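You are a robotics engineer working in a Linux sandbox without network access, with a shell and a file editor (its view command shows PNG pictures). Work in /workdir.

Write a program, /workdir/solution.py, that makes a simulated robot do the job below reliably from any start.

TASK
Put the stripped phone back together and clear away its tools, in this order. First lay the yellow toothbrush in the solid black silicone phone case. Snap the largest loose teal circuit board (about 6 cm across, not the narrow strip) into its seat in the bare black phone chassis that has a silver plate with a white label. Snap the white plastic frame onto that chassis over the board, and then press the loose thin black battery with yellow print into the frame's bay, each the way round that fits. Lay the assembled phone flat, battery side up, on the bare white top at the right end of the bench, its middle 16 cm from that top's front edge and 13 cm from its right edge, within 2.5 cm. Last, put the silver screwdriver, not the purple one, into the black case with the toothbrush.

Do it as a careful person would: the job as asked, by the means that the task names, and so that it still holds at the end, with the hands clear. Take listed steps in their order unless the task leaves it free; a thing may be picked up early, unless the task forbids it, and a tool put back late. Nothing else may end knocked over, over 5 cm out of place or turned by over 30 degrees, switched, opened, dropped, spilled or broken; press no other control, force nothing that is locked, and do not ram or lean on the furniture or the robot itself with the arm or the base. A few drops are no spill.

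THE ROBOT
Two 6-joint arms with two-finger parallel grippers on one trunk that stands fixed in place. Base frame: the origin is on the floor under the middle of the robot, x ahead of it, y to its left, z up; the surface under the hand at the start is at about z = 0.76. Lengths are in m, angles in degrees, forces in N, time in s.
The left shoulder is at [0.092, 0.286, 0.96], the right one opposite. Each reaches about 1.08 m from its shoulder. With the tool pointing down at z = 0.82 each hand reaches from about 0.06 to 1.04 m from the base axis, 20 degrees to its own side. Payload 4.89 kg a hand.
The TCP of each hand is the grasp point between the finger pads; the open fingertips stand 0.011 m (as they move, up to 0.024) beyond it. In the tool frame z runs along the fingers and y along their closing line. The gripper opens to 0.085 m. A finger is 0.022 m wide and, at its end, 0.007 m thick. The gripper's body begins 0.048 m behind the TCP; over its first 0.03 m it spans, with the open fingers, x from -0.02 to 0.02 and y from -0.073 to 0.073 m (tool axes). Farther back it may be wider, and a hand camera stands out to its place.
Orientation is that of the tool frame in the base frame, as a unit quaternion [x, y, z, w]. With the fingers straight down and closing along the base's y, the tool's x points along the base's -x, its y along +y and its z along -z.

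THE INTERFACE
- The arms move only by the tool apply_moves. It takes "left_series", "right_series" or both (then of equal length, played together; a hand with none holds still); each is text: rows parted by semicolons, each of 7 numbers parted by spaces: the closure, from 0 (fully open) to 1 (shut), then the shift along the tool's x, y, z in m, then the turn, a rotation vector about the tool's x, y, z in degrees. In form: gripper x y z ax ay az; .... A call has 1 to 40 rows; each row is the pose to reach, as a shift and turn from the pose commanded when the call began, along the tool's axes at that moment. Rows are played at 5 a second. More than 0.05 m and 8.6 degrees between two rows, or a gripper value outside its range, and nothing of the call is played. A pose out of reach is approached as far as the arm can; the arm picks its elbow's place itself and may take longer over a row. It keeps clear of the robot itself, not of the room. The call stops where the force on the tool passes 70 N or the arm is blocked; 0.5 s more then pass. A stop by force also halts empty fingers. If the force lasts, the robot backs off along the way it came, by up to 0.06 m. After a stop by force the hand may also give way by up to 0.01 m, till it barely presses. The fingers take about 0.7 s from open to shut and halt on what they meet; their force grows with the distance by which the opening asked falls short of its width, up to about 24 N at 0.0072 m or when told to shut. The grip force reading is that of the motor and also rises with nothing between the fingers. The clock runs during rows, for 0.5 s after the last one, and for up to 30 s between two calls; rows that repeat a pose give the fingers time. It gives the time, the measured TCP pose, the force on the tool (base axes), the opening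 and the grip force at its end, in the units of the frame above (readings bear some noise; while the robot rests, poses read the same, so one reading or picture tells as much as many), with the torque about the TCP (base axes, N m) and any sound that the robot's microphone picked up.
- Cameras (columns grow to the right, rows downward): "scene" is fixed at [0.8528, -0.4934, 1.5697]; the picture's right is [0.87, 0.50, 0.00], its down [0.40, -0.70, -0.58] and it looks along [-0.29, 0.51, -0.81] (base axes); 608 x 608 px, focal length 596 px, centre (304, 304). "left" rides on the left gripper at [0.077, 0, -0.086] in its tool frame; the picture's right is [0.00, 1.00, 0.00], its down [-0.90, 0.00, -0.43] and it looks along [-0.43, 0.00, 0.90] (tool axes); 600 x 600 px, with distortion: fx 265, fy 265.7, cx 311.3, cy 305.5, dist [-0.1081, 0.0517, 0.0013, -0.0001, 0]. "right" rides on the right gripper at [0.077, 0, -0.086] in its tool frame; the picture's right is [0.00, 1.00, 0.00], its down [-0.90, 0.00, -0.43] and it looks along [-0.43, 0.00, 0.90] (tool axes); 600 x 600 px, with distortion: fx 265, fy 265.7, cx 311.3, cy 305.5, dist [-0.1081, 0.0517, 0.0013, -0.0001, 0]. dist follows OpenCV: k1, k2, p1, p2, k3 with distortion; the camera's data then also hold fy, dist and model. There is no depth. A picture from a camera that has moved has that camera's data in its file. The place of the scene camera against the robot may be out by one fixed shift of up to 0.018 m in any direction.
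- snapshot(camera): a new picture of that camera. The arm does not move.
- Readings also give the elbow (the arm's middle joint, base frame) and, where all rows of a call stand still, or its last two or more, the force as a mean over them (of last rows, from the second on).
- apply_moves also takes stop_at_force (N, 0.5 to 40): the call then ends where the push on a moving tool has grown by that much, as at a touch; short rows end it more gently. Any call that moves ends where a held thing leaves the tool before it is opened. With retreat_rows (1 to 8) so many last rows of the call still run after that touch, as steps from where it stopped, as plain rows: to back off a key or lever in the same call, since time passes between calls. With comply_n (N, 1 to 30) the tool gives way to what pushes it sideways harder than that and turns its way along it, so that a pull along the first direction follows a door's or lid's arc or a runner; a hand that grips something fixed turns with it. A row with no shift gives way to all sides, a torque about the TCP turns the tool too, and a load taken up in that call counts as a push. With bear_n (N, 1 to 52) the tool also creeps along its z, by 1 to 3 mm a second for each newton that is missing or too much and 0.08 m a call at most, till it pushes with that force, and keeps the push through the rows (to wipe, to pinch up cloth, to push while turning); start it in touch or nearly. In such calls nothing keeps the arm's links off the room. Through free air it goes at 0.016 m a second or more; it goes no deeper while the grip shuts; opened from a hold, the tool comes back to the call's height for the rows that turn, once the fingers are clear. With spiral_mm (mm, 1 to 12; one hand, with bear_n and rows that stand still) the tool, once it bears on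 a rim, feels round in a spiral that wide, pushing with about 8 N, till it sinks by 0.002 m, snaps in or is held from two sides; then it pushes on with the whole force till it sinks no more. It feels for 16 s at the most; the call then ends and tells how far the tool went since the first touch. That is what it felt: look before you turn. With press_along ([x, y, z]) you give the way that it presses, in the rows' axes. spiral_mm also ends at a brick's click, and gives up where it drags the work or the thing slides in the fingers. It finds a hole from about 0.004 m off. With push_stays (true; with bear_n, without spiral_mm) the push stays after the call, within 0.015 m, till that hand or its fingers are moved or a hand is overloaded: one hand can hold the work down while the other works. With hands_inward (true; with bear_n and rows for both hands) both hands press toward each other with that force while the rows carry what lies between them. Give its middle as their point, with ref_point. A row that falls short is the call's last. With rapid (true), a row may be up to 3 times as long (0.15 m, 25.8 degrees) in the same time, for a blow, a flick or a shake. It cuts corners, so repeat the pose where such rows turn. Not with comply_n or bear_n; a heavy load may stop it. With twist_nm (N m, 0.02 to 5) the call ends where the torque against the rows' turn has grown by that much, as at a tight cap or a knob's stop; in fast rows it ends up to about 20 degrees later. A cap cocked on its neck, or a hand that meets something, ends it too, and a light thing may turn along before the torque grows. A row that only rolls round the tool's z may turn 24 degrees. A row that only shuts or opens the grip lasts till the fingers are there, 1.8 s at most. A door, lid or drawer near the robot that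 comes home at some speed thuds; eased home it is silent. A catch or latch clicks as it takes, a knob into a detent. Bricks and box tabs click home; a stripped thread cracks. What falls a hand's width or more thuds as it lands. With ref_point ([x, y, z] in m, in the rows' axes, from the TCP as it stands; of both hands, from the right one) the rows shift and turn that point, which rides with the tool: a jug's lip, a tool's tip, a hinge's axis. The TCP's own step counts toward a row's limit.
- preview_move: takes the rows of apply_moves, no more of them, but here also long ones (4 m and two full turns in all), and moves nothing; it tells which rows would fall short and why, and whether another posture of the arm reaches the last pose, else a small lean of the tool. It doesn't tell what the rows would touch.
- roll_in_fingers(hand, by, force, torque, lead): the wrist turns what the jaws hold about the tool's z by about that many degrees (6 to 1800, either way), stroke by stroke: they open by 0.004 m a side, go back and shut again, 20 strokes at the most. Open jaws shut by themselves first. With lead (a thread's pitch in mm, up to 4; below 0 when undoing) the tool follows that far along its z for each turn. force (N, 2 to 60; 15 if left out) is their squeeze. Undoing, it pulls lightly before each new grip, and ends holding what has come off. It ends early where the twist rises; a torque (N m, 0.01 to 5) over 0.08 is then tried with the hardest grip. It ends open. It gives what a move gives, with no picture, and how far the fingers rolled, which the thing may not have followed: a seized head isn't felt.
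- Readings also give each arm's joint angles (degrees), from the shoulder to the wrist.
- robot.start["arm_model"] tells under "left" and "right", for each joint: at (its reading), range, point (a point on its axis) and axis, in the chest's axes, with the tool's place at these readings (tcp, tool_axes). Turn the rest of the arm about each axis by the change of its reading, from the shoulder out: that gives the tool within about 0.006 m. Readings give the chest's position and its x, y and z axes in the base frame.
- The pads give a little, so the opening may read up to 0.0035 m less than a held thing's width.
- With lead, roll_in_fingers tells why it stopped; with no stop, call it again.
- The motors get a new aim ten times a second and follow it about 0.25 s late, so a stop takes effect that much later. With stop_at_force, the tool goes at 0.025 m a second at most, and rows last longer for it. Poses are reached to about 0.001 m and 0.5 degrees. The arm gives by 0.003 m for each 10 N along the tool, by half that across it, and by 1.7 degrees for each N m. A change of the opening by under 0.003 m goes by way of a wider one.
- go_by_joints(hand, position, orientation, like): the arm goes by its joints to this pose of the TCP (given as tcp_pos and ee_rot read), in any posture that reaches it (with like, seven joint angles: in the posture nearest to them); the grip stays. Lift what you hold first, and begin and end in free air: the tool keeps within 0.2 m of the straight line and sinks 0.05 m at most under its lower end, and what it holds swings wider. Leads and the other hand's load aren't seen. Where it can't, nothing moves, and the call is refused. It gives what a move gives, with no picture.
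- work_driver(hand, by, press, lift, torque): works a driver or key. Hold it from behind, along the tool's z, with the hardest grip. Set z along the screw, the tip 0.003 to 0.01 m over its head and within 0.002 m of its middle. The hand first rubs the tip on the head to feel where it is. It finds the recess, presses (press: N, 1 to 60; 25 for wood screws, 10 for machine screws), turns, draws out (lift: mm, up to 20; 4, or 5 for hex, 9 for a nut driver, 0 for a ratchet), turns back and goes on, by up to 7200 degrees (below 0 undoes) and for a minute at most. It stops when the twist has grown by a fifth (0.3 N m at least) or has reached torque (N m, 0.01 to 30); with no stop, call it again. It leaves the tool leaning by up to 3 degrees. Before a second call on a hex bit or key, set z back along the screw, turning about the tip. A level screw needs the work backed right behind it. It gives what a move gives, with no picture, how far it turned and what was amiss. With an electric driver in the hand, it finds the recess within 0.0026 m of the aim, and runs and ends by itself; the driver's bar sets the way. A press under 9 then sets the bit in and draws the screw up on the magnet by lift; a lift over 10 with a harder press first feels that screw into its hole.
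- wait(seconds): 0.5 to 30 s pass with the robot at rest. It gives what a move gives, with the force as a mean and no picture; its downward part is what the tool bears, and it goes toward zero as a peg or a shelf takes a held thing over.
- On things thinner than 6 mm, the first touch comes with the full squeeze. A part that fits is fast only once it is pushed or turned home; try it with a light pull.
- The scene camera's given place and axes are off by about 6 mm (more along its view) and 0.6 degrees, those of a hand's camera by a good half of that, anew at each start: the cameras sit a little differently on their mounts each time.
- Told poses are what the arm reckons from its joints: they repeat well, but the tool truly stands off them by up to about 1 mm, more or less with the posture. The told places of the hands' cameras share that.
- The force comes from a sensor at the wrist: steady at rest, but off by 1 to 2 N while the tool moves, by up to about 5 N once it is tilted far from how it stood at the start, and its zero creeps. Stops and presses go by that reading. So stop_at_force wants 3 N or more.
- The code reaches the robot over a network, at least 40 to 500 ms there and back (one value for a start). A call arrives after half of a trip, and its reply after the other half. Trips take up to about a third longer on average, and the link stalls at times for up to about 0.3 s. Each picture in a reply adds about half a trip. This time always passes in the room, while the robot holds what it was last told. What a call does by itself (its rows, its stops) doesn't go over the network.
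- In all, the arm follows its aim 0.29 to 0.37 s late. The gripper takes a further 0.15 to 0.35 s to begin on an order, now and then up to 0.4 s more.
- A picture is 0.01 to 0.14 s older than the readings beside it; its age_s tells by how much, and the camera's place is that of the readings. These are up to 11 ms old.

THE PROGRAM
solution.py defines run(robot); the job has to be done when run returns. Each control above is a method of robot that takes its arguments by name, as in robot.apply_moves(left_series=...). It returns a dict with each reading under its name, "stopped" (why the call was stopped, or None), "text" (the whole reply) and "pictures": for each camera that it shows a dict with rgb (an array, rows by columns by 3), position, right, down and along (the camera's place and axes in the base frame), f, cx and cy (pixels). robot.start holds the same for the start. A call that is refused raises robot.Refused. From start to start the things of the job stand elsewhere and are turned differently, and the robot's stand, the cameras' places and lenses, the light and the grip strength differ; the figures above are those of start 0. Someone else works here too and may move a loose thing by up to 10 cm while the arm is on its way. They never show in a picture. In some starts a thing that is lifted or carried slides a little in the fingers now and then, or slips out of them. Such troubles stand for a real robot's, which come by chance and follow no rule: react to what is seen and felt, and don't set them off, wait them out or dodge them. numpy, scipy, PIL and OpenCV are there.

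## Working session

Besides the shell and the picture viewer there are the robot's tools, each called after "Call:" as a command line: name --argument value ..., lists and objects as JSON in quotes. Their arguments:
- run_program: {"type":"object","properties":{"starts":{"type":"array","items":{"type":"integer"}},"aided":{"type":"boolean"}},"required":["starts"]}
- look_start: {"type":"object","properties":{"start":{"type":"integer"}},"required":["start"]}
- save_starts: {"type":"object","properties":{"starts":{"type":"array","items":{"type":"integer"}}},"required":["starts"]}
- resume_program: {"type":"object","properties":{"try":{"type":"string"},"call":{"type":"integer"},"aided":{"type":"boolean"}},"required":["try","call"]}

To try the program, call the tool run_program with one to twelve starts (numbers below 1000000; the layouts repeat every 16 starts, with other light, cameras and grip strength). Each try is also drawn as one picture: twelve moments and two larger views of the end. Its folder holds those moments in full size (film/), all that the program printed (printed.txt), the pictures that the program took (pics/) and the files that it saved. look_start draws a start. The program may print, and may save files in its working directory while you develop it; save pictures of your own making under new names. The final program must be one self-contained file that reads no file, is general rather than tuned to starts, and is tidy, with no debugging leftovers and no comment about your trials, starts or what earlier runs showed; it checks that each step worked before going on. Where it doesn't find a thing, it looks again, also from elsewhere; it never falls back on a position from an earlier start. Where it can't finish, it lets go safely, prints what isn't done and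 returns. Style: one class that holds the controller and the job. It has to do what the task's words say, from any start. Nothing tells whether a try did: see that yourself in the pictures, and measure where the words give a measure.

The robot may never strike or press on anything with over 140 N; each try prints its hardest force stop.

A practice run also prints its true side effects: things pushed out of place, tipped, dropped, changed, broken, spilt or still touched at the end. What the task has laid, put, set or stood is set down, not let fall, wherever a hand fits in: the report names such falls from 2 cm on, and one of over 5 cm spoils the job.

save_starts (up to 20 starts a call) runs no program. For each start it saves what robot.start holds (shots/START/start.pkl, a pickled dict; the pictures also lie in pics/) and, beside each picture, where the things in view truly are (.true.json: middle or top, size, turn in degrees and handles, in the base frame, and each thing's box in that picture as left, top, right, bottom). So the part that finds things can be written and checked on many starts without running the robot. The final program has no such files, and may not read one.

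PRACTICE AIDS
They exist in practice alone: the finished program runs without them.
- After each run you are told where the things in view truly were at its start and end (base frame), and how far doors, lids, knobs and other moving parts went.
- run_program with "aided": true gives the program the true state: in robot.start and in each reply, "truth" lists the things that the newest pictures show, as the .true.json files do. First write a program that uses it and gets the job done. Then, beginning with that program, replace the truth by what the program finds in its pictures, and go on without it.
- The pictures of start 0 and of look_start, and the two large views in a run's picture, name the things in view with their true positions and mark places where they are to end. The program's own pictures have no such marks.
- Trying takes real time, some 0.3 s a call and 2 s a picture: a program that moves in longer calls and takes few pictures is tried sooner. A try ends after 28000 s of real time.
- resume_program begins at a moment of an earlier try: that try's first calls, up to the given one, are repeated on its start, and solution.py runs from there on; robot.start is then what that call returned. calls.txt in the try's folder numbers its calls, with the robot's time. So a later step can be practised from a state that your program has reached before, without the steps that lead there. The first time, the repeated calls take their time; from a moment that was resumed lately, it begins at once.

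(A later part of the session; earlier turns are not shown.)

View /workdir/dev/m0.png

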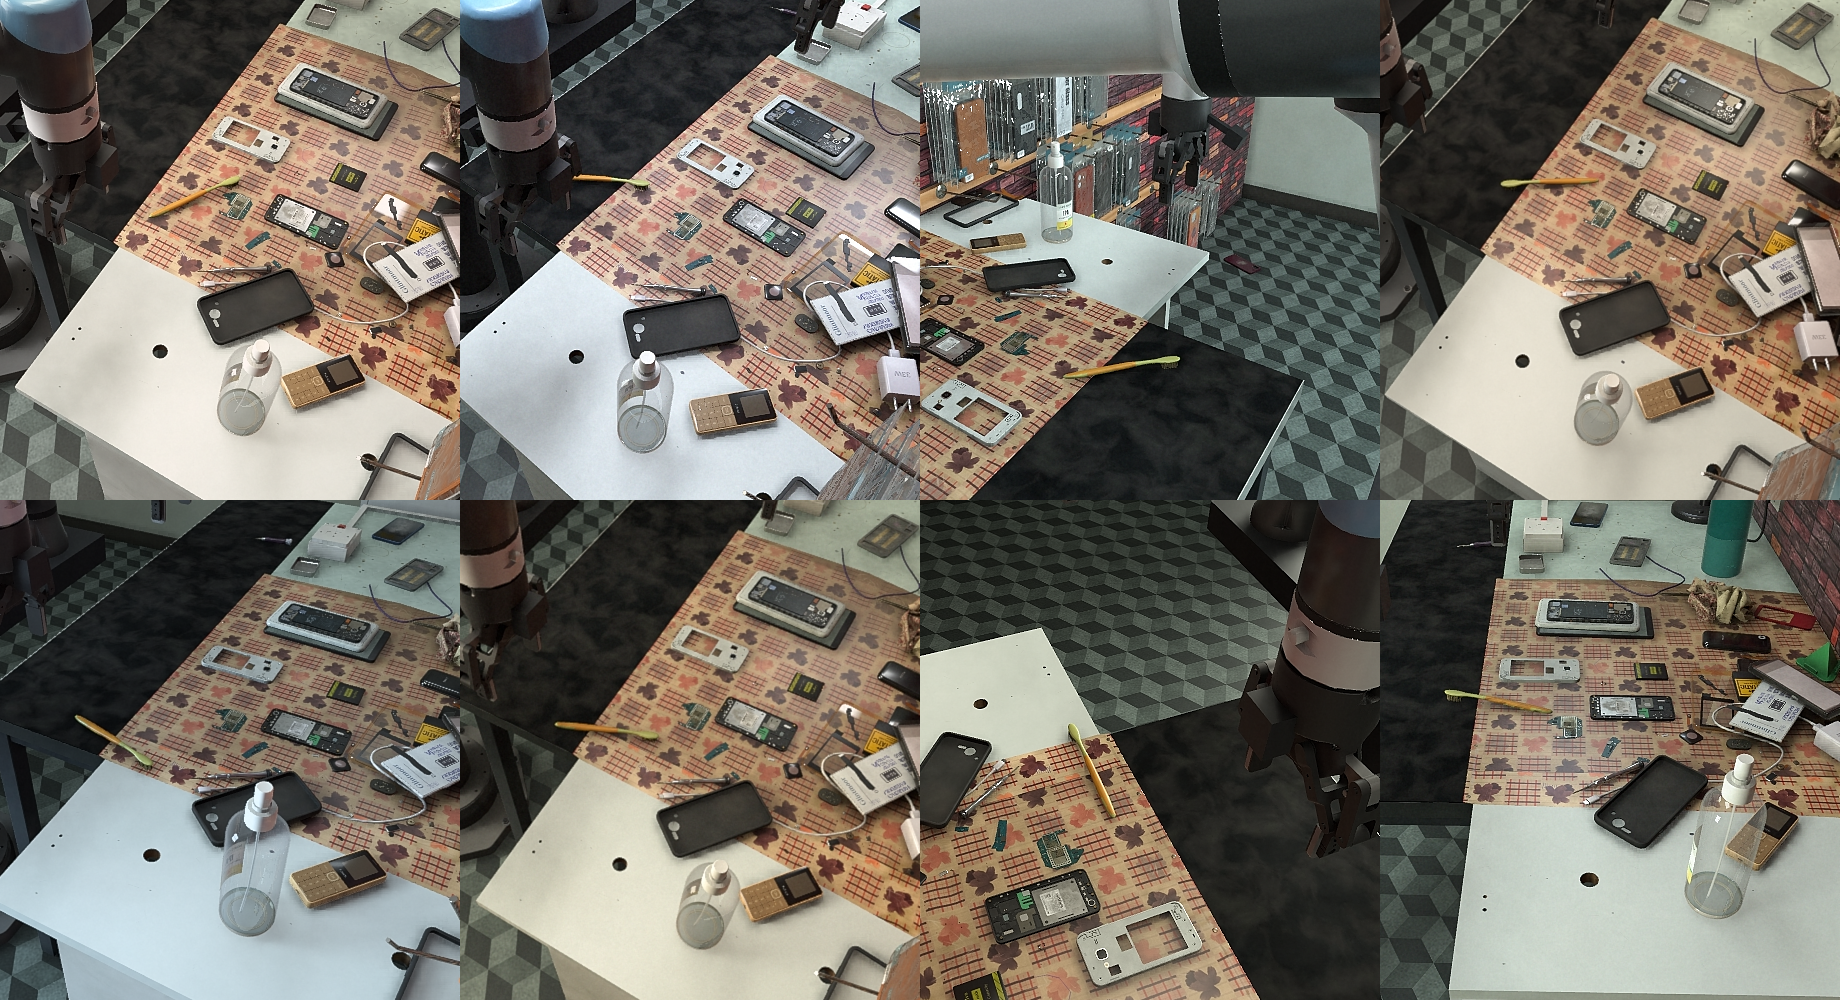

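View /workdir/dev/m1.png

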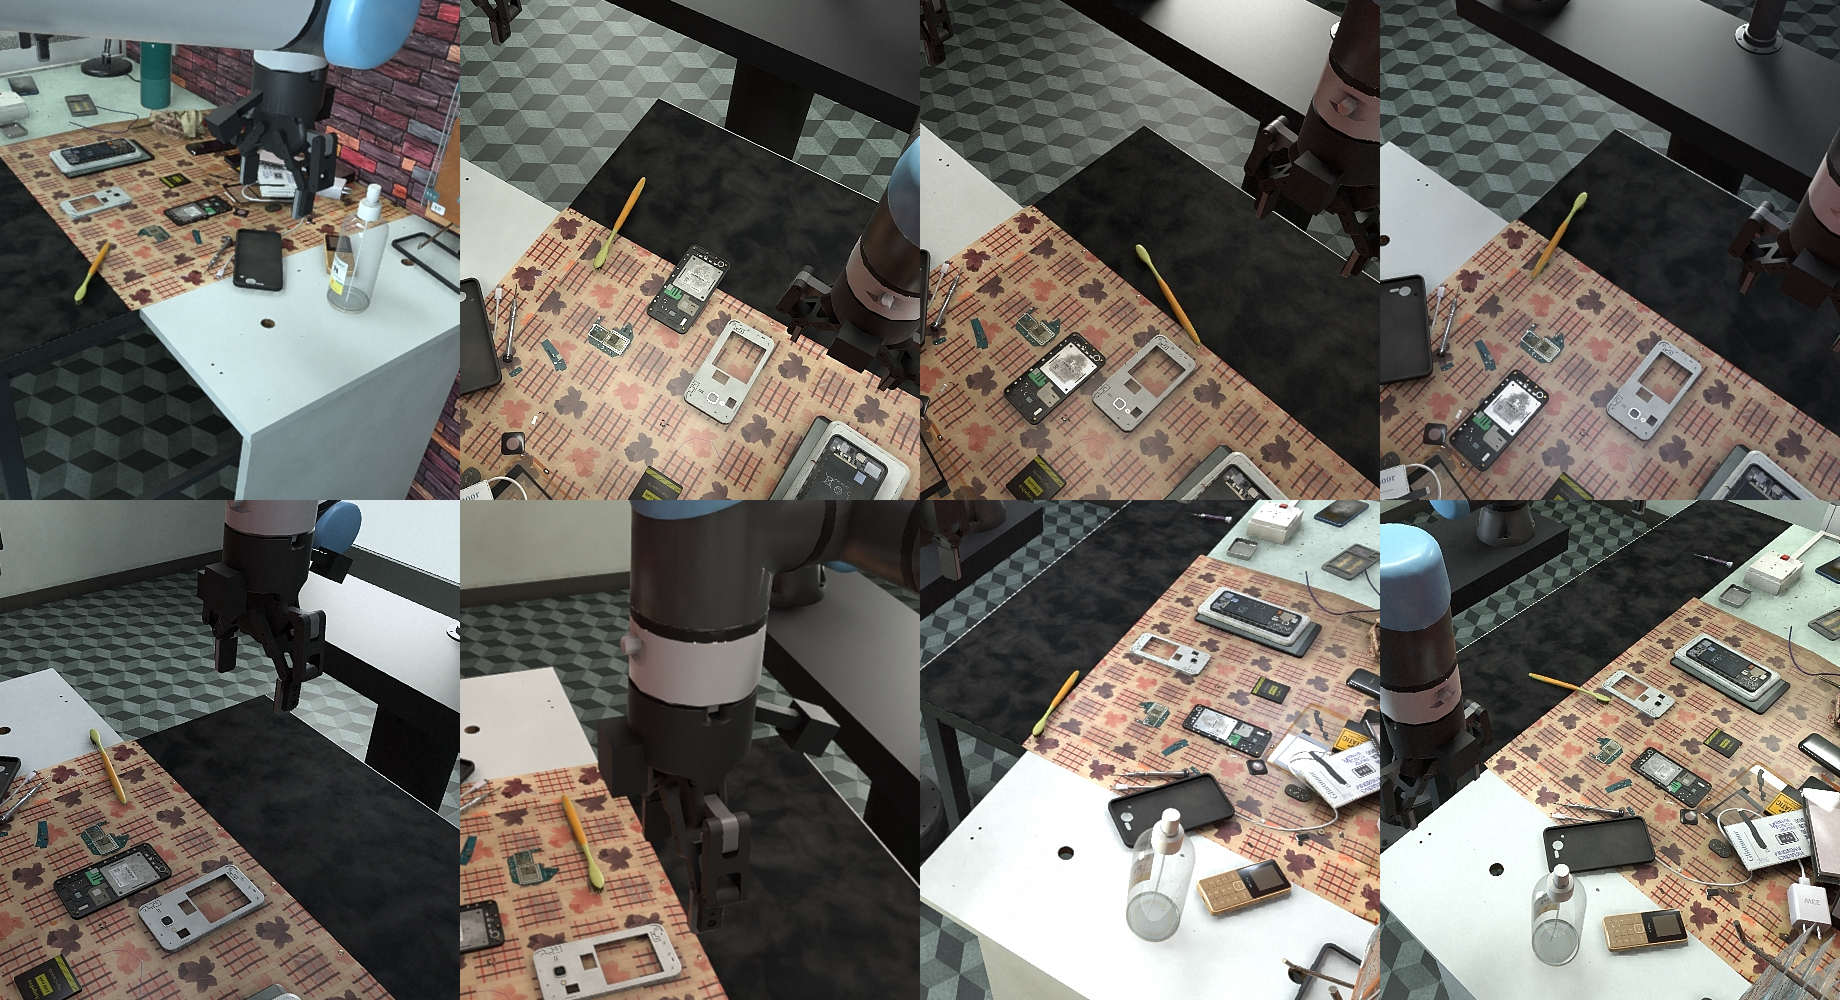

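```bash
cd /workdir; cat > dev/base.py <<'E'
import math, pickle
import numpy as np, cv2
from scipy.spatial.transform import Rotation as Rot

def down(yaw=0.0, pitch=0.0):
    """Tool pointing down; yaw 0 closes along base y; pitch>0 turns the camera toward the vertical."""
    return Rot.from_euler('z', yaw, degrees=True) * Rot.from_euler('y', pitch, degrees=True) * Rot.from_quat([0, 1, 0, 0])

def tip(w):
    y = w / 2 - 0.0055
    return 0.011 + math.sqrt(0.0575 ** 2 - y * y) - 0.044

class Base:
    def __init__(s, robot):
        s.r = robot; s.last = robot.start; s.g = {'left': 0.0, 'right': 0.0}; s.n = 0; s.log = []
    def pose(s, h):
        return np.array(s.last[h + '_tcp_pos']), Rot.from_quat(s.last[h + '_ee_rot'])
    def go(s, h, p=None, R=None, g=None, step=0.04, hold=1, **kw):
        p0, R0 = s.pose(h)
        p = p0 if p is None else np.array(p, float); R = R0 if R is None else R
        if g is not None: s.g[h] = g
        d = R0.inv().apply(p - p0); rv = (R0.inv() * R).as_rotvec(degrees=True)
        n = max(1, math.ceil(np.linalg.norm(d) / step), math.ceil(np.linalg.norm(rv) / 8))
        rows = [np.r_[s.g[h], d * k / n, rv * k / n] for k in range(1, n + 1)]
        rows += [rows[-1]] * hold
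        txt = ';'.join(' '.join('%.5f' % v for v in r) for r in rows[:40])
        s.last = s.r.apply_moves(**{h + '_series': txt}, **kw)
        p1, R1 = s.pose(h)
        print('go', h, np.round(p, 4), 'err', np.round((p1 - p) * 1000, 2), np.round((R1 * R.inv()).as_rotvec(degrees=True), 2), 'w', s.last[h + '_grip_width'], 'F', s.last[h + '_ft_force'], s.last['stopped'], list(s.last.get('pictures', {})), 't', s.last['time'])
        return s.last
    def snap(s, h, name):
        r = s.r.snapshot(camera=h)
        d = dict(r['pictures'][h]); d['tcp'], R = s.pose(h); d['quat'] = R.as_quat(); d['name'] = name; d['truth'] = r.get('truth'); d['w'] = s.last[h + '_grip_width']
        s.log.append(d); pickle.dump(s.log, open('log.pkl', 'wb'))
        return d
E
cat dev/base.py > solution.py; cat >> solution.py <<'E'

def run(robot):
    b = Base(robot)
    b.go('right', [0.45, -0.35, 1.05])
    print(b.last['text'])
    things = {'frame': (0.6, 0.29), 'battery': (0.79, 0.29), 'chassis': (0.763, 0.16), 'board': (0.641, 0.131), 'brush': (0.577, 0.11), 'driver': (0.697, 0.006), 'case': (0.757, -0.036)}
    for k, (x, y) in things.items():
        b.go('left', [x + 0.05, y, 0.84], down(0))
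        b.go('left', [x + 0.05, y, 0.80], down(0))
        b.snap('left', k + '_a')
        if k in ('frame', 'chassis', 'board', 'battery'):
            b.go('left', [x, y, 0.80], down(0))
            b.snap('left', k + '_b')
            b.go('left', [x, y, 0.84], down(0))
            b.go('left', [x, y + 0.02, 0.84], down(90))
            b.go('left', [x, y + 0.02, 0.80], down(90))
            b.snap('left', k + '_c')
            b.go('left', [x, y + 0.02, 0.84], down(90))
        else:
            b.go('left', [x + 0.05, y, 0.84], down(0))
    print(robot.snapshot(camera='left'))
E
```

```text
(no output)
```

Call:
run_program --starts '[0]' --aided true

```text
start 0: the program ran to its end; ended at 92 s after 54 calls; force stops 0; side effects: none; picture: runs/002_start0/film.png
truly, at the start (base frame, m): toothbrush middle [0.577, 0.11, 0.768], turned 57.0 degrees; black silicone case top [0.757, -0.036, 0.764], turned 140.0 degrees; phone chassis middle [0.763, 0.16, 0.763], turned -91.0 degrees; white side top top [0.66, -0.185, 0.76], turned -90.0 degrees; silver screwdriver middle [0.697, 0.006, 0.765], turned -63.0 degrees; spray button middle [0.809, -0.197, 0.963], slid to -0.0 (shut 0.0, open 0.005); white spray head middle [0.809, -0.197, 0.857], turned -90.0 degrees; small charging plug middle [0.677, -0.034, 0.763], turned 123.0 degrees; clear spray bottle middle [0.809, -0.197, 0.85], turned -90.0 degrees; large phone battery middle [0.682, 0.471, 0.783], turned -94.0 degrees; opened smartphone middle [0.693, 0.468, 0.782], turned -94.0 degrees; white tablet middle [0.69, 0.475, 0.773], turned -95.0 degrees; black silicone case middle [0.757, -0.036, 0.768], turned 140.0 degrees; black tablet middle [0.703, 0.465, 0.764], turned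 -93.0 degrees; white phone frame middle [0.6, 0.29, 0.764], turned -90.0 degrees; silver screwdriver swivel cap middle [0.747, 0.037, 0.766], turned to -0.0 degrees (shut 0.0, open 360.0)
truly, at the end (base frame, m): toothbrush middle [0.577, 0.11, 0.768], turned 57.0 degrees; black silicone case top [0.757, -0.036, 0.764], turned 140.0 degrees; phone chassis middle [0.763, 0.16, 0.763], turned -91.0 degrees; white side top top [0.66, -0.185, 0.76], turned -90.0 degrees; silver screwdriver middle [0.697, 0.006, 0.765], turned -63.0 degrees; black silicone case middle [0.757, -0.036, 0.768], turned 140.0 degrees; rubber grommet middle [0.873, -0.03, 0.761], turned -115.0 degrees; phone call key middle [0.872, -0.096, 0.772], slid to -0.0 (shut 0.0, open 0.001); phone one key middle [0.864, -0.105, 0.772], slid to -0.0 (shut 0.0, open 0.001); phone four key middle [0.858, -0.112, 0.772], slid to -0.0 (shut 0.0, open 0.001); phone seven key middle [0.852, -0.119, 0.772], slid to -0.0 (shut 0.0, open 0.001); spare microphone middle [0.874, 0.017, 0.761], turned -120.0 degrees; phone star key middle [0.846, -0.126, 0.772], slid to -0.0 (shut 0.0, open 0.001); silver screwdriver swivel cap middle [0.747, 0.037, 0.766], turned to -0.0 degrees (shut 0.0, open 360.0); phone ok key middle [0.883, -0.105, 0.772], slid to -0.0 (shut 0.0, open 0.001); phone two key middle [0.875, -0.115, 0.772], slid to -0.0 (shut 0.0, open 0.001)
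truly, parts that move: spray button slides from 0 (shut) to 5 (open) mm: -0 at the start, -0 to -0 on the way, -0 at the end; silver screwdriver swivel cap turns from 0 (shut) to 360 (open) degrees: -0 at the start, -0 to -0 on the way, -0 at the end; sensor flex strip turns from 0 (shut) to 80 (open) degrees: 0 at the start, 0 to 0 on the way, 0 at the end; side power key slides from 0 (shut) to 0 (open) mm: -0 at the start, -0 to -0 on the way, -0 at the end; sensor flex strip turns from 0 (shut) to 80 (open) degrees: 0 at the start, 0 to 0 on the way, 0 at the end; black flex cable turns from 0 (shut) to 80 (open) degrees: -1.8 at the start, -1.8 to -1.8 on the way, -1.8 at the end; sensor flex strip turns from 0 (shut) to 80 (open) degrees: -0 at the start, -0 to -0 on the way, -0 at the end; display flex tail turns from 0 (shut) to 80 (open) degrees: -1.8 at the start, -1.8 to -1.8 on the way, -1.8 at the end
.001]}, {'name': 'phone seven key', 'centre': [0.852, -0.119, 0.772], 'handles': [[0.852, -0.119, 0.773]], 'moves': 'slides', 'axis': [0.0, 0.0, -1.0], 'now': -0.0, 'shut_open': [0.0, 0.001]}, {'name': 'spare microphone', 'centre': [0.874, 0.017, 0.761], 'size': [0.004, 0.007, 0.002], 'yaw': -120.0, 'tilt': 0, 'foot_top_z': [0.76, 0.762]}, {'name': 'phone star key', 'centre': [0.846, -0.126, 0.772], 'handles': [[0.846, -0.126, 0.773]], 'moves': 'slides', 'axis': [0.0, 0.0, -1.0], 'now': -0.0, 'shut_open': [0.0, 0.001]}, {'name': 'silver screwdriver swivel cap', 'centre': [0.747, 0.037, 0.766], 'moves': 'turns', 'axis': [0.85, 0.52, 0.02], 'pivot': [0.735, 0.029, 0.766], 'now': -0.0, 'shut_open': [0.0, 360.0]}, {'name': 'phone ok key', 'centre': [0.883, -0.105, 0.772], 'handles': [[0.883, -0.105, 0.773]], 'moves': 'slides', 'axis': [0.0, 0.0, -1.0], 'now': -0.0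, 'shut_open': [0.0, 0.001]}, {'name': 'phone two key', 'centre': [0.875, -0.115, 0.772], 'handles': [[0.875, -0.115, 0.773]], 'moves': 'slides', 'axis': [0.0, 0.0, -1.0], 'now': -0.0, 'shut_open': [0.0, 0.001]}], 'pictures': {'left': {'position': array([ 0.7295, -0.0366,  0.926 ]), 'right': array([4.6e-03, 1.0e+00, 1.0e-04]), 'down': array([ 0.9026, -0.0042,  0.4306]), 'along': array([ 0.4306, -0.0019, -0.9026]), 'f': 265.0, 'cx': 311.3, 'cy': 305.5, 'fy': 265.7, 'dist': array([-1.081e-01,  5.170e-02,  1.300e-03, -1.000e-04,  0.000e+00]), 'model': 'radial', 'age_s': 0.124, 'rgb': array([[[ 45,  26,  14],
        [ 45,  26,  14],
        [ 46,  27,  15],
        ...,
        [145, 114,  89],
        [147, 118,  94],
        [148, 121,  94]],

       [[ 43,  24,  13],
        [ 46,  28,  16],
        [ 47,  30,  18],
        ...,
        [146, 117,  91],
        [147, 120,  94],
        [153, 125,  99]],

       [[ 40,  25,  14],
        [ 41,  23,  14],
        [ 43,  27,  16],
        ...,
        [150, 120,  94],
        [151, 123,  96],
        [150, 123,  96]],

       ...,

       [[ 15,  11,  10],
        [ 16,  12,   9],
        [ 12,   7,   6],
        ...,
        [ 23,  22,  19],
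        [ 25,  23,  21],
        [ 23,  19,  16]],

       [[ 14,   7,   7],
        [ 18,  12,  12],
        [ 17,  12,  11],
        ...,
        [ 21,  19,  15],
        [ 21,  18,  16],
        [ 20,  17,  15]],

       [[ 13,  10,   8],
        [ 15,  12,  11],
        [ 15,  10,  10],
        ...,
        [ 20,  16,  13],
        [ 21,  15,  14],
        [ 18,  14,  15]]], shape=(600, 600, 3), dtype=uint8)}}}
```

```bash
cd /workdir; ls runs/002_start0 runs/002_start0/pics | head -30; head -c 3500 runs/002_start0/printed.txt; head -5 runs/002_start0/calls.txt
cat > dev/geo.py <<'E'
import numpy as np, cv2, pickle
def project(p, P):
    P=np.asarray(P,float); d=P-p['position']
    z=d@p['along']; x=d@p['right']/z; y=d@p['down']/z
    if 'dist' in p:
        k1,k2,p1,p2,k3=p['dist']; r2=x*x+y*y; a=1+k1*r2+k2*r2*r2+k3*r2**3
        x,y=x*a+2*p1*x*y+p2*(r2+2*x*x), y*a+p1*(r2+2*y*y)+2*p2*x*y
    return np.stack([p['f']*x+p['cx'], p.get('fy',p['f'])*y+p['cy']],-1)
def ortho(p, c, yaw, size, res, z):
    """top view; columns along direction yaw, rows along yaw-90 (as seen from above)"""
    w,h=int(round(size[0]/res)),int(round(size[1]/res))
    u,v=np.meshgrid((np.arange(w)-(w-1)/2)*res,-(np.arange(h)-(h-1)/2)*res)
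    a=np.radians(yaw)
    P=np.stack([c[0]+u*np.cos(a)-v*np.sin(a),c[1]+u*np.sin(a)+v*np.cos(a),np.full(u.shape,z)],-1)
    m=project(p,P).astype(np.float32)
    return cv2.remap(p['rgb'],m[...,0],m[...,1],cv2.INTER_CUBIC)
def save(n,im): cv2.imwrite(n,np.ascontiguousarray(im[...,::-1]))
E
python3 -c "
import sys; sys.path.insert(0,'dev')
from geo import *
L={d['name']:d for d in pickle.load(open('runs/002_start0/log.pkl','rb'))}
save('dev/a.png',np.vstack([np.hstack([L[k+'_a']['rgb'][:480] for k in ks]) for ks in (['frame','chassis','board'],['battery','driver','case'])]))
seen={}
for d in L.values():
    for t in d['truth']:
        if 'size' in t: seen[t['name']+str(t.get('centre'))]=t
for k,t in seen.items(): print(t['name'],t.get('centre'),t['size'],t.get('yaw'),t.get('foot_top_z'))
"
```

```text
runs/002_start0:
calls.txt
film
film.png
log.pkl
pics
printed.txt
solution.py

runs/002_start0/pics:
000_left.json
000_left.png
000_right.json
000_right.png
000_scene.json
000_scene.png
005_left.json
005_left.png
007_left.json
007_left.png
013_left.json
013_left.png
018_left.json
018_left.png
020_left.json
020_left.png
026_left.json
026_left.png
031_left.json
031_left.png
go right [ 0.45 -0.35  1.05] err [0.3 0.  0. ] [ 0.11 -0.11  0.  ] w 0.0853 F [-0.1, -0.2, -0.7] None [] t 2.4
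time: 2.4
left_tcp_pos: [0.647, 0.42, 1.0896]
left_ee_rot: [0.0, 1.0, 0.0, 0.0]
left_ft_force: [-0.1, -0.2, 0.2]
left_torque: [0.01, -0.02, 0.01]
left_grip_width: 0.0853
left_finger_force: 0.0
left_joint angles: [-13.2, 11.2, 0.0, 85.5, 96.6, 90.0, -13.2]
left_elbow: [0.1419, 0.4321, 1.3769]
right_tcp_pos: [0.4503, -0.35, 1.05]
right_ee_rot: [0.001, 1.0, 0.001, 0.001]
right_ft_force: [-0.1, -0.2, -0.7]
right_torque: [0.03, -0.02, 0.0]
right_grip_width: 0.0853
right_finger_force: 0.1
right_joint angles: [-9.6, -15.2, 0.0, 116.7, 101.6, 89.9, -9.6]
right_elbow: [-0.0491, -0.394, 1.37]
right joints allow a turn about the tool's z of: [180.0, -160.0]
chest position: [0.0, -0.0002, 0.96]
chest axes: [[1.0, -0.0001, 0.0], [0.0001, 1.0, 0.0], [0.0, 0.0, 1.0]]
go left [0.65 0.29 0.84] err [-0.1 -0.3  0. ] [0. 0. 0.] w 0.0853 F [0.0, 0.5, 0.5] None [] t 5.3
go left [0.65 0.29 0.8 ] err [-0.2  1.   0. ] [0. 0. 0.] w 0.0853 F [0.4, 0.1, 0.4] None [] t 7.0
go left [0.6  0.29 0.8 ] err [ 0.  -0.5  0.4] [0. 0. 0.] w 0.0853 F [0.2, 0.0, 0.5] None [] t 9.5
go left [0.6  0.29 0.84] err [-0.1 -0.2 -0.4] [0. 0. 0.] w 0.0853 F [0.4, -0.1, -0.2] None [] t 11.6
go left [0.6  0.31 0.84] err [0.  0.3 0.2] [-0.16  0.    0.16] w 0.0853 F [0.7, 0.4, 0.2] None [] t 15.3
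go left [0.6  0.31 0.8 ] err [0.2 0.3 0.3] [0.   0.16 0.16] w 0.0853 F [0.8, -0.2, 0.6] None [] t 17.0
go left [0.6  0.31 0.84] err [-0.5 -0.3 -0.5] [-0.16  0.   -0.4 ] w 0.0853 F [0.2, -0.3, 0.0] None [] t 19.2
go left [0.84 0.29 0.84] err [-0.   0.1  0.5] [ 0.34 -0.34 -0.11] w 0.0853 F [0.6, 0.0, -0.1] None [] t 23.0
go left [0.84 0.29 0.8 ] err [0.5 0.3 0.3] [0.11 0.11 0.  ] w 0.0853 F [0.1, -0.4, 0.6] None [] t 24.7
go left [0.79 0.29 0.8 ] err [ 0.3 -0.5  0.2] [0.11 0.   0.  ] w 0.0853 F [0.6, -0.2, 0.1] None [] t 27.1
go left [0.79 0.29 0.84] err [-0.6  0.3  0.3] [0.11 0.11 0.  ] w 0.0853 F [0.6, -0.1, 0.4] None [] t 29.3
go left [0.79 0.31 0.84] err [ 0.3  0.  -0.3] [-0.24 -0.08  0.16] w 0.0853 F [0.1, 0.3, 0.1] None [] t 33.2
go left [0.79 0.31 0.8 ] err [-0.6  0.  -0.2] [-0.32  0.    0.08] w 0.0853 F [0.1, 0.5, 0.5] None [] t 34.6
go left [0.79 0.31 0.84] err [ 0.3 -0.3  0.2] [0.08 0.24 0.08] w 0.0853 F [0.0, 0.3, 0.1] None [] t 37.1
go left [0.813 0.16  0.84 ] err [-0.4 -0.5 -0.6] [ 0.34  0.   -0.34] w 0.0853 F [0.0, 0.2, 0.1] None [] t 40.8
go left [0.813 0.16  0.8  ] err [ 0.1  0.9 -0.3] [-0.23 -0.34  0.23] w 0.0853 F [0.5, 0.1, 0.4] None [] t 42.3
go left [0.763 0.16  0.8  ] err [-0.3  0.2  0.8] [0.   0.23 0.11] w 0.0853 F [0.5, 0.6, 0.1] None [] t 44.7
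go left [0.763 0.16  0.84 ] err [ 0.1 -0.9  0.2] [ 0.23 -0.11 -0.23] w 0.0853 F [0.2, 0.0, -0.2] None [] t 46.9
go left [0.763 0.18  0.84 ] err [ 0.2 -0.2 -0.7] [-0.08  0.08  0.16] w 0.0853 F [-0.1, -0.2, -0.4] None [] t 50.6
go left [0.763 0.18  0.8  ] err [0.1 0.7 0. ] [-0.08  0.08  0.16] w 0.0853 F [0.0, 0.2, 0.4] None [] t 52.1
go left [0.763 0.18  0.84 ] err [-0.2 -0.8  0.2] [-0.16  0.   -0.4 ] w 0.0853 F [0.4, -0.1, 0.0] None [] t 54.6
go left [0.691 0.131 0.84 ] err [-0.3  0.3  0.2] [ 0.   -0.11  0.23] w 0.0853 F [0.3, -0.2, 0.3] None [] t 58.3
go left [0.691 0.131 0.8  ] err [ 0.1 -0.2 -0.7] [ 0.   -0.11 -0.23] w 0.0853 F [0.8, 0.0, 0.4] None [] t 60.1
go left [0.641 0.131 0.8  ] err [-0.2  0.2  0.4] [ 0.   -0.11  0.34] w 0.0853 F [0.5, 0.4, 0.0] None [] t 62.5
go left [0.641 0.131 0.84 ] err [ 0.2  0.2 -0.2] [ 0.   -0.1 2.4 s apply_moves
2 5.3 s apply_moves
3 7.0 s apply_moves
4 7.5 s snapshot
5 9.5 s apply_moves
toothbrush [0.577, 0.11, 0.768] [0.18, 0.014, 0.015] 57.0 [0.76, 0.775]
black silicone case None [0.072, 0.152] 140.0 None
phone chassis [0.763, 0.16, 0.763] [0.064, 0.132, 0.006] -91.0 [0.76, 0.766]
white side top None [0.25, 0.27] -90.0 None
silver screwdriver [0.697, 0.006, 0.765] [0.008, 0.008, 0.11] -63.0 [0.758, 0.771]
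white phone frame [0.6, 0.29, 0.764] [0.069, 0.138, 0.008] -90.0 [0.76, 0.768]
phone battery [0.79, 0.29, 0.762] [0.049, 0.055, 0.005] -90.0 [0.76, 0.765]
main circuit board [0.641, 0.131, 0.761] [0.057, 0.055, 0.002] -91.0 [0.76, 0.762]
opened smartphone [0.693, 0.468, 0.782] [0.074, 0.163, 0.008] -94.0 [0.778, 0.786]
large phone battery [0.682, 0.471, 0.783] [0.062, 0.088, 0.005] -94.0 [0.781, 0.785]
black tablet [0.703, 0.465, 0.764] [0.118, 0.219, 0.008] -93.0 [0.76, 0.768]
white tablet [0.69, 0.475, 0.773] [0.109, 0.197, 0.01] -95.0 [0.768, 0.778]
charging port board [0.709, 0.083, 0.761] [0.05, 0.018, 0.002] -112.0 [0.76, 0.762]
sensor flex strip [0.875, 0.274, 0.762] [0.019, 0.011, 0.0] -66.0 [0.761, 0.762]
yellowed clear case [0.885, 0.203, 0.765] [0.078, 0.17, 0.01] -8.0 [0.76, 0.77]
metal shield clip [0.793, 0.114, 0.761] [0.005, 0.011, 0.001] -75.0 [0.76, 0.761]
small antenna board [0.755, 0.055, 0.761] [0.018, 0.008, 0.002] -20.0 [0.76, 0.762]
tiny phone screw [0.706, 0.259, 0.761] [0.003, 0.003, 0.004] -10.0 [0.759, 0.763]
tiny phone screw [0.704, 0.252, 0.761] [0.003, 0.003, 0.004] 5.0 [0.759, 0.763]
tiny phone screw [0.71, 0.255, 0.761] [0.003, 0.003, 0.004] 30.0 [0.759, 0.763]
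tiny phone screw [0.71, 0.251, 0.761] [0.003, 0.003, 0.004] 110.0 [0.759, 0.763]
touch glass [0.882, 0.173, 0.762] [0.052, 0.099, 0.001] -11.0 [0.761, 0.763]
home key flex [0.836, 0.163, 0.761] [0.013, 0.006, 0.001] -97.0 [0.76, 0.761]
lens glass box [0.957, 0.227, 0.775] [0.076, 0.074, 0.01] -93.0 [0.77, 0.78]
spare phone display [0.971, 0.253, 0.769] [0.134, 0.068, 0.003] -94.0 [0.767, 0.77]
camera lens cover [0.832, 0.109, 0.762] [0.029, 0.028, 0.004] -54.0 [0.76, 0.763]
small loudspeaker [0.899, 0.091, 0.762] [0.022, 0.036, 0.004] -95.0 [0.76, 0.764]
tiny phone screw [0.781, 0.12, 0.761] [0.003, 0.003, 0.004] -50.0 [0.759, 0.763]
tiny phone screw [0.782, 0.114, 0.761] [0.003, 0.003, 0.004] 50.0 [0.759, 0.763]
small charging plug [0.677, -0.034, 0.763] [0.01, 0.006, 0.017] 123.0 [0.76, 0.766]
black silicone case [0.757, -0.036, 0.768] [0.083, 0.166, 0.01] 140.0 [0.76, 0.776]
spare microphone [0.874, 0.017, 0.761] [0.004, 0.007, 0.002] -120.0 [0.76, 0.762]
rubber grommet [0.873, -0.03, 0.761] [0.004, 0.009, 0.002] -115.0 [0.76, 0.762]
```

View /workdir/dev/a.png

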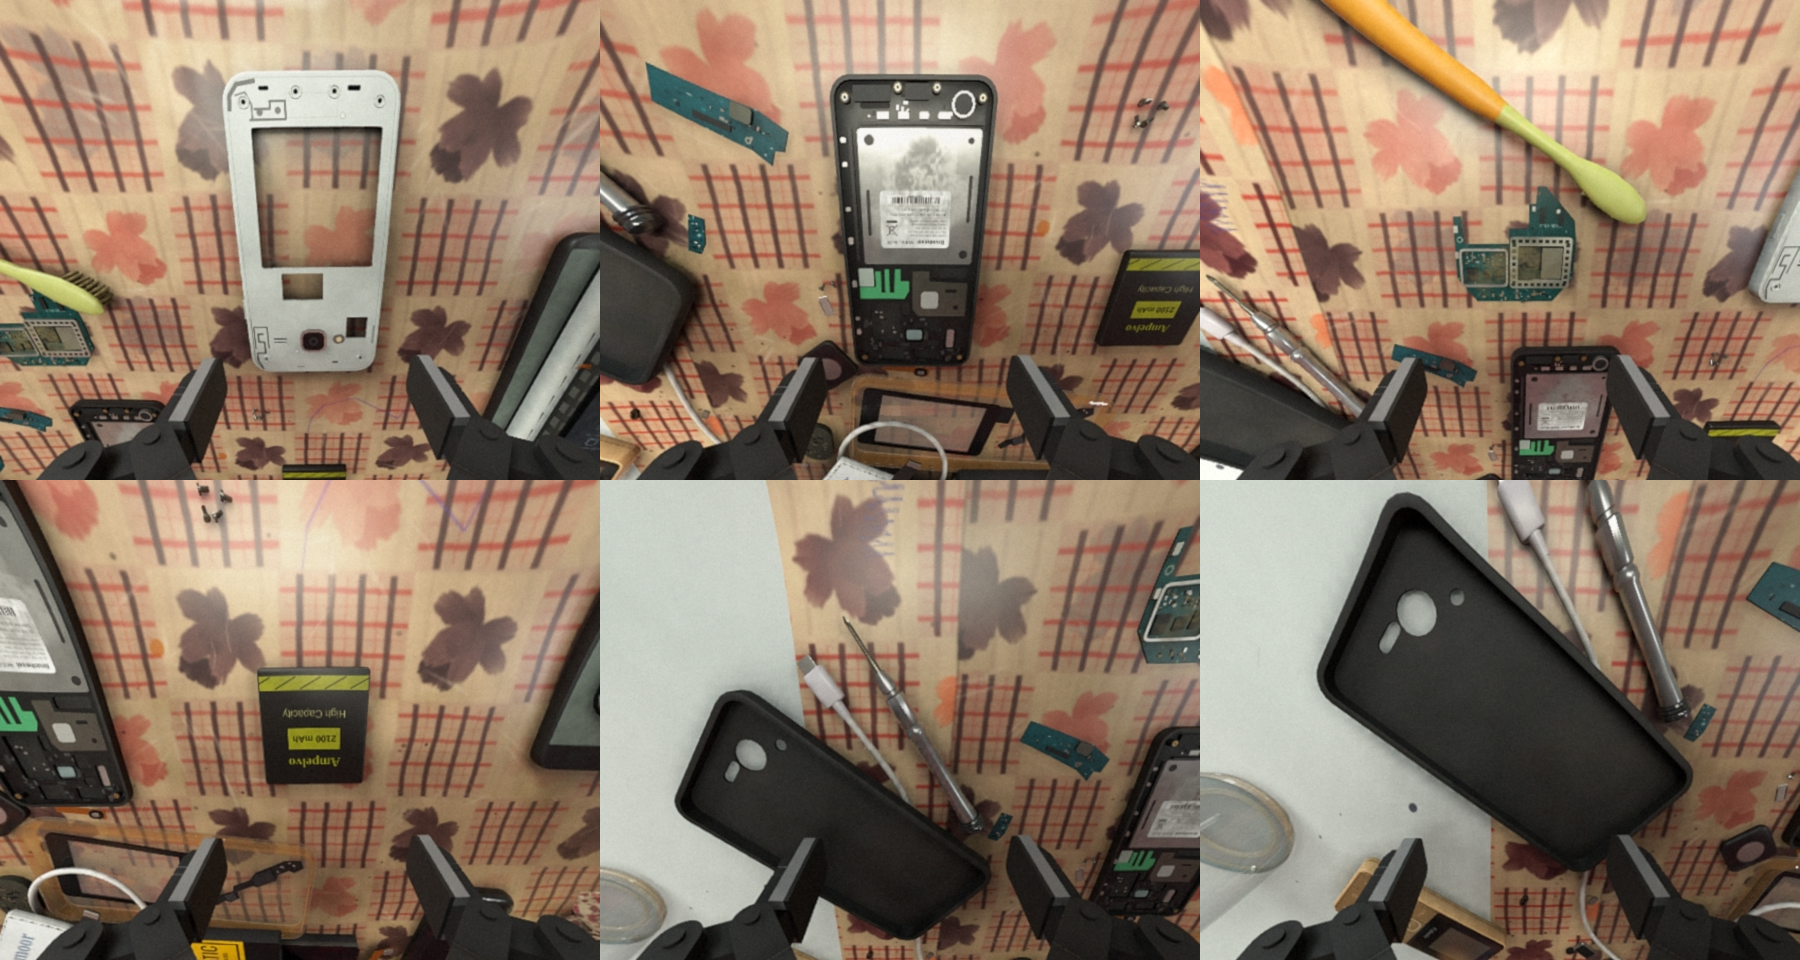

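```bash
cd /workdir; python3 -c "
import sys; sys.path.insert(0,'dev')
from geo import *
L={d['name']:d for d in pickle.load(open('runs/002_start0/log.pkl','rb'))}
def grid(im,res):
    im=im.copy(); h,w=im.shape[:2]
    for k in range(-8,9):
        x=int(round((w-1)/2+k*0.01/res)); y=int(round((h-1)/2-k*0.01/res))
        cv2.line(im,(x,0),(x,8),(0,0,255),1); cv2.putText(im,str(k*10),(x-10,20),0,0.35,(0,0,255))
        cv2.line(im,(0,y),(8,y),(0,0,255),1); cv2.putText(im,str(k*10),(10,y+4),0,0.35,(0,0,255))
    return im
r=0.00016
a=grid(ortho(L['chassis_a'],(0.763,0.16),-91,(0.08,0.15),r,0.764),r)
f=grid(ortho(L['frame_a'],(0.6,0.29),-90,(0.08,0.15),r,0.768),r)
b=grid(ortho(L['board_a'],(0.641,0.131),-91,(0.08,0.075),r,0.761),r)
c=grid(ortho(L['battery_a'],(0.79,0.29),-90,(0.08,0.075),r,0.765),r)
save('dev/a.png',np.hstack([a,f,np.vstack([b,c])]))
"
```

```text
Traceback (most recent call last):
  File "<string>", line 17, in <module>
    save('dev/a.png',np.hstack([a,f,np.vstack([b,c])]))
                     ~~~~~~~~~^^^^^^^^^^^^^^^^^^^^^^^^
ValueError: all the input array dimensions except for the concatenation axis must match exactly, but along dimension 0, the array at index 0 has size 937 and the array at index 2 has size 938
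```

View /workdir/dev/a.png

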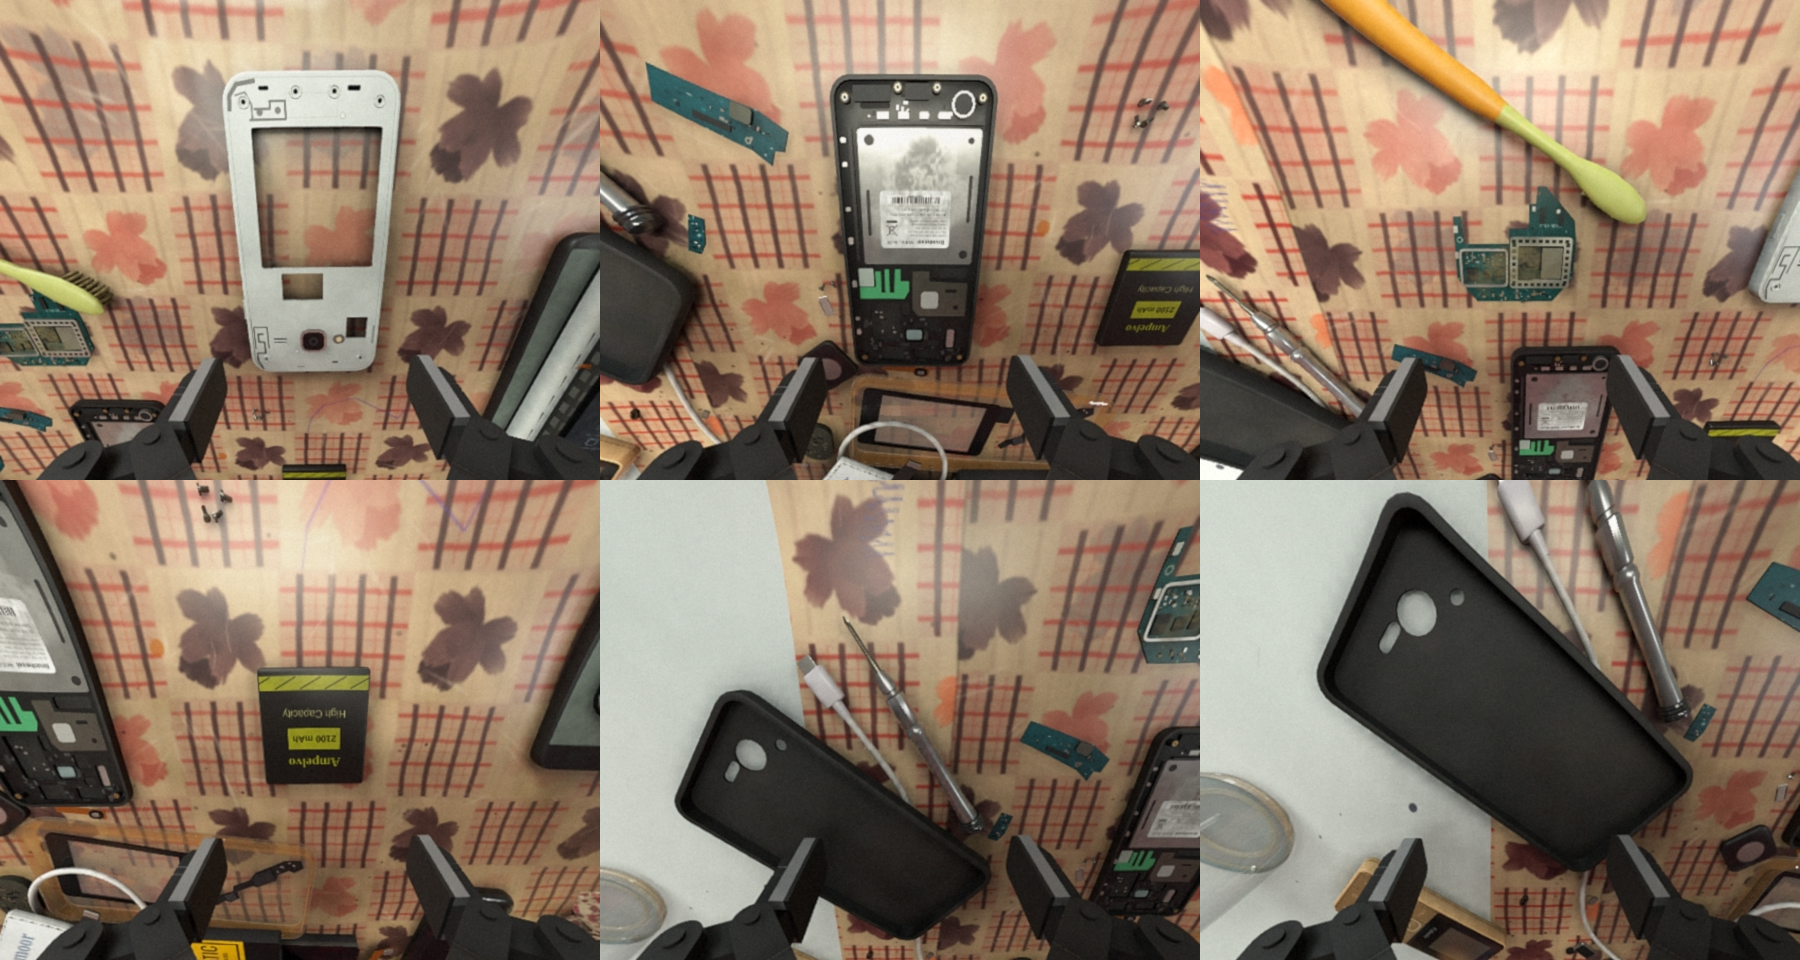

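```bash
cd /workdir; cat >> dev/geo.py <<'E'
def grid(im,res):
    im=im.copy(); h,w=im.shape[:2]
    for k in range(-12,13):
        x=int(round((w-1)/2+k*0.01/res)); y=int(round((h-1)/2-k*0.01/res))
        cv2.line(im,(x,0),(x,8),(0,0,255),1); cv2.putText(im,str(k*10),(x-10,20),0,0.35,(0,0,255))
        cv2.line(im,(0,y),(8,y),(0,0,255),1); cv2.putText(im,str(k*10),(10,y+4),0,0.35,(0,0,255))
    return im
def hs(ims):
    H=max(i.shape[0] for i in ims); return np.hstack([np.pad(i,((0,H-i.shape[0]),(0,0),(0,0))) for i in ims])
def vs(ims):
    W=max(i.shape[1] for i in ims); return np.vstack([np.pad(i,((0,0),(0,W-i.shape[1]),(0,0))) for i in ims])
def gam(im,g=0.6): return (255*(im/255.)**g).astype(np.uint8)
E
python3 -c "
import sys; sys.path.insert(0,'dev')
from geo import *
L={d['name']:d for d in pickle.load(open('runs/002_start0/log.pkl','rb'))}
r=0.00016
a=grid(gam(ortho(L['chassis_a'],(0.763,0.16),-91,(0.08,0.15),r,0.764)),r)
f=grid(ortho(L['frame_a'],(0.6,0.29),-90,(0.08,0.15),r,0.768),r)
b=grid(ortho(L['board_a'],(0.641,0.131),-91,(0.08,0.075),r,0.761),r)
c=grid(ortho(L['battery_a'],(0.79,0.29),-90,(0.08,0.075),r,0.765),r)
save('dev/a.png',hs([a,f,vs([b,c])]))
"
```

```text
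(no output)
```

View /workdir/dev/a.png

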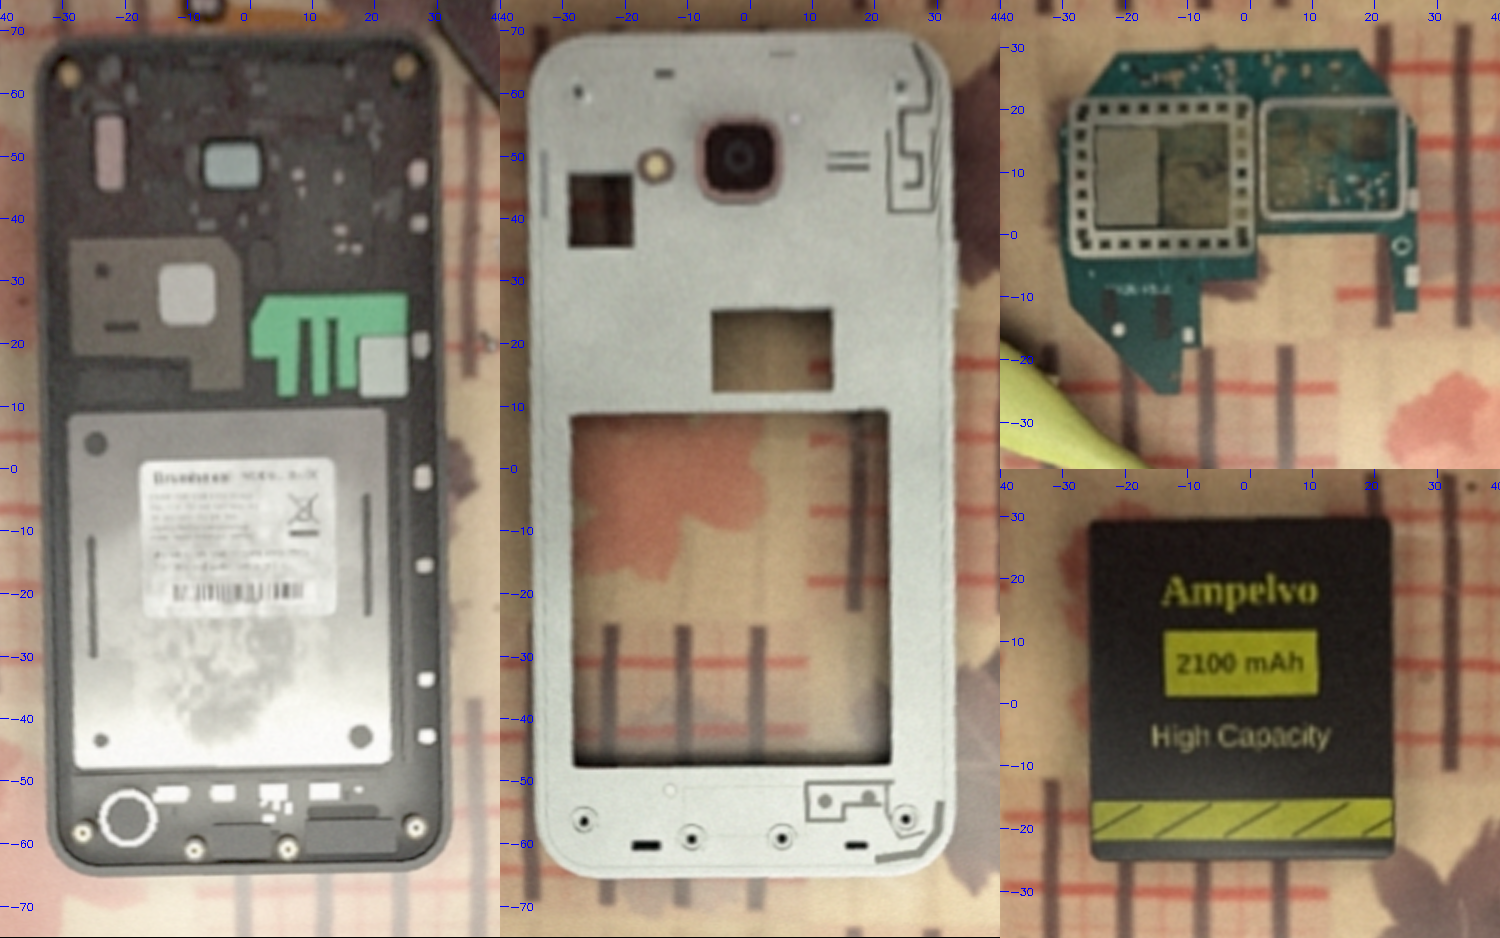

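```bash
cd /workdir; cat dev/base.py > solution.py; cat >> solution.py <<'E'

def run(robot):
    b = Base(robot)
    b.go('right', [0.45, -0.35, 1.05])
    things = {'frame': (0.6, 0.29), 'battery': (0.79, 0.29), 'chassis': (0.763, 0.16), 'board': (0.641, 0.131)}
    for yaw in (0, 90, 150, 0, -90):
        for k, (x, y) in things.items():
            if yaw == 0 and b.log and any(d['name'] == f'{k}_0' for d in b.log):
                b.go('left', [0.7, 0.2, 0.87], down(0))
                continue
            R = down(yaw, -25)
            d = np.array([math.cos(math.radians(yaw)), math.sin(math.radians(yaw)), 0])
            b.go('left', np.array([x, y, 0.86]) + d * 0.03, R)
            b.go('left', np.array([x, y, 0.805]) + d * 0.03, R)
            b.snap('left', f'{k}_{yaw}')
            b.go('left', np.array([x, y, 0.86]) + d * 0.03, R)
    b.go('left', [0.7, 0.22, 0.86], down(0))
    for yaw in (0, 60, 120, 0, -60, -120, 0):
        b.go('left', [0.7, 0.22, 0.83], down(yaw))
        b.snap('left', f'cal_{yaw}')
    for g in (0.0, 0.15, 0.3, 0.45, 0.6, 0.8, 1.0):
        b.go('left', [0.55, 0.19, 0.80], down(90), g=g, hold=5)
        w = b.last['left_grip_width']
        b.snap('left', f'grip_{g}')
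        b.go('left', [0.55, 0.19, 0.76 + tip(w) + 0.004], down(90))
        r = b.go('left', [0.55, 0.19, 0.76 + tip(w) - 0.006], down(90), step=0.0005, stop_at_force=3)
        print('TOUCH', g, w, tip(w), r['left_tcp_pos'][2] - 0.76, r['left_ft_force'])
        if g == 0: print(r['text'])
        r = robot.wait(seconds=1); b.last = r
        print('   WAIT', r['left_tcp_pos'][2] - 0.76, r['left_ft_force'], r['left_grip_width'])
        b.go('left', [0.55, 0.19, 0.80], down(90))
E
```

```text
(no output)
```

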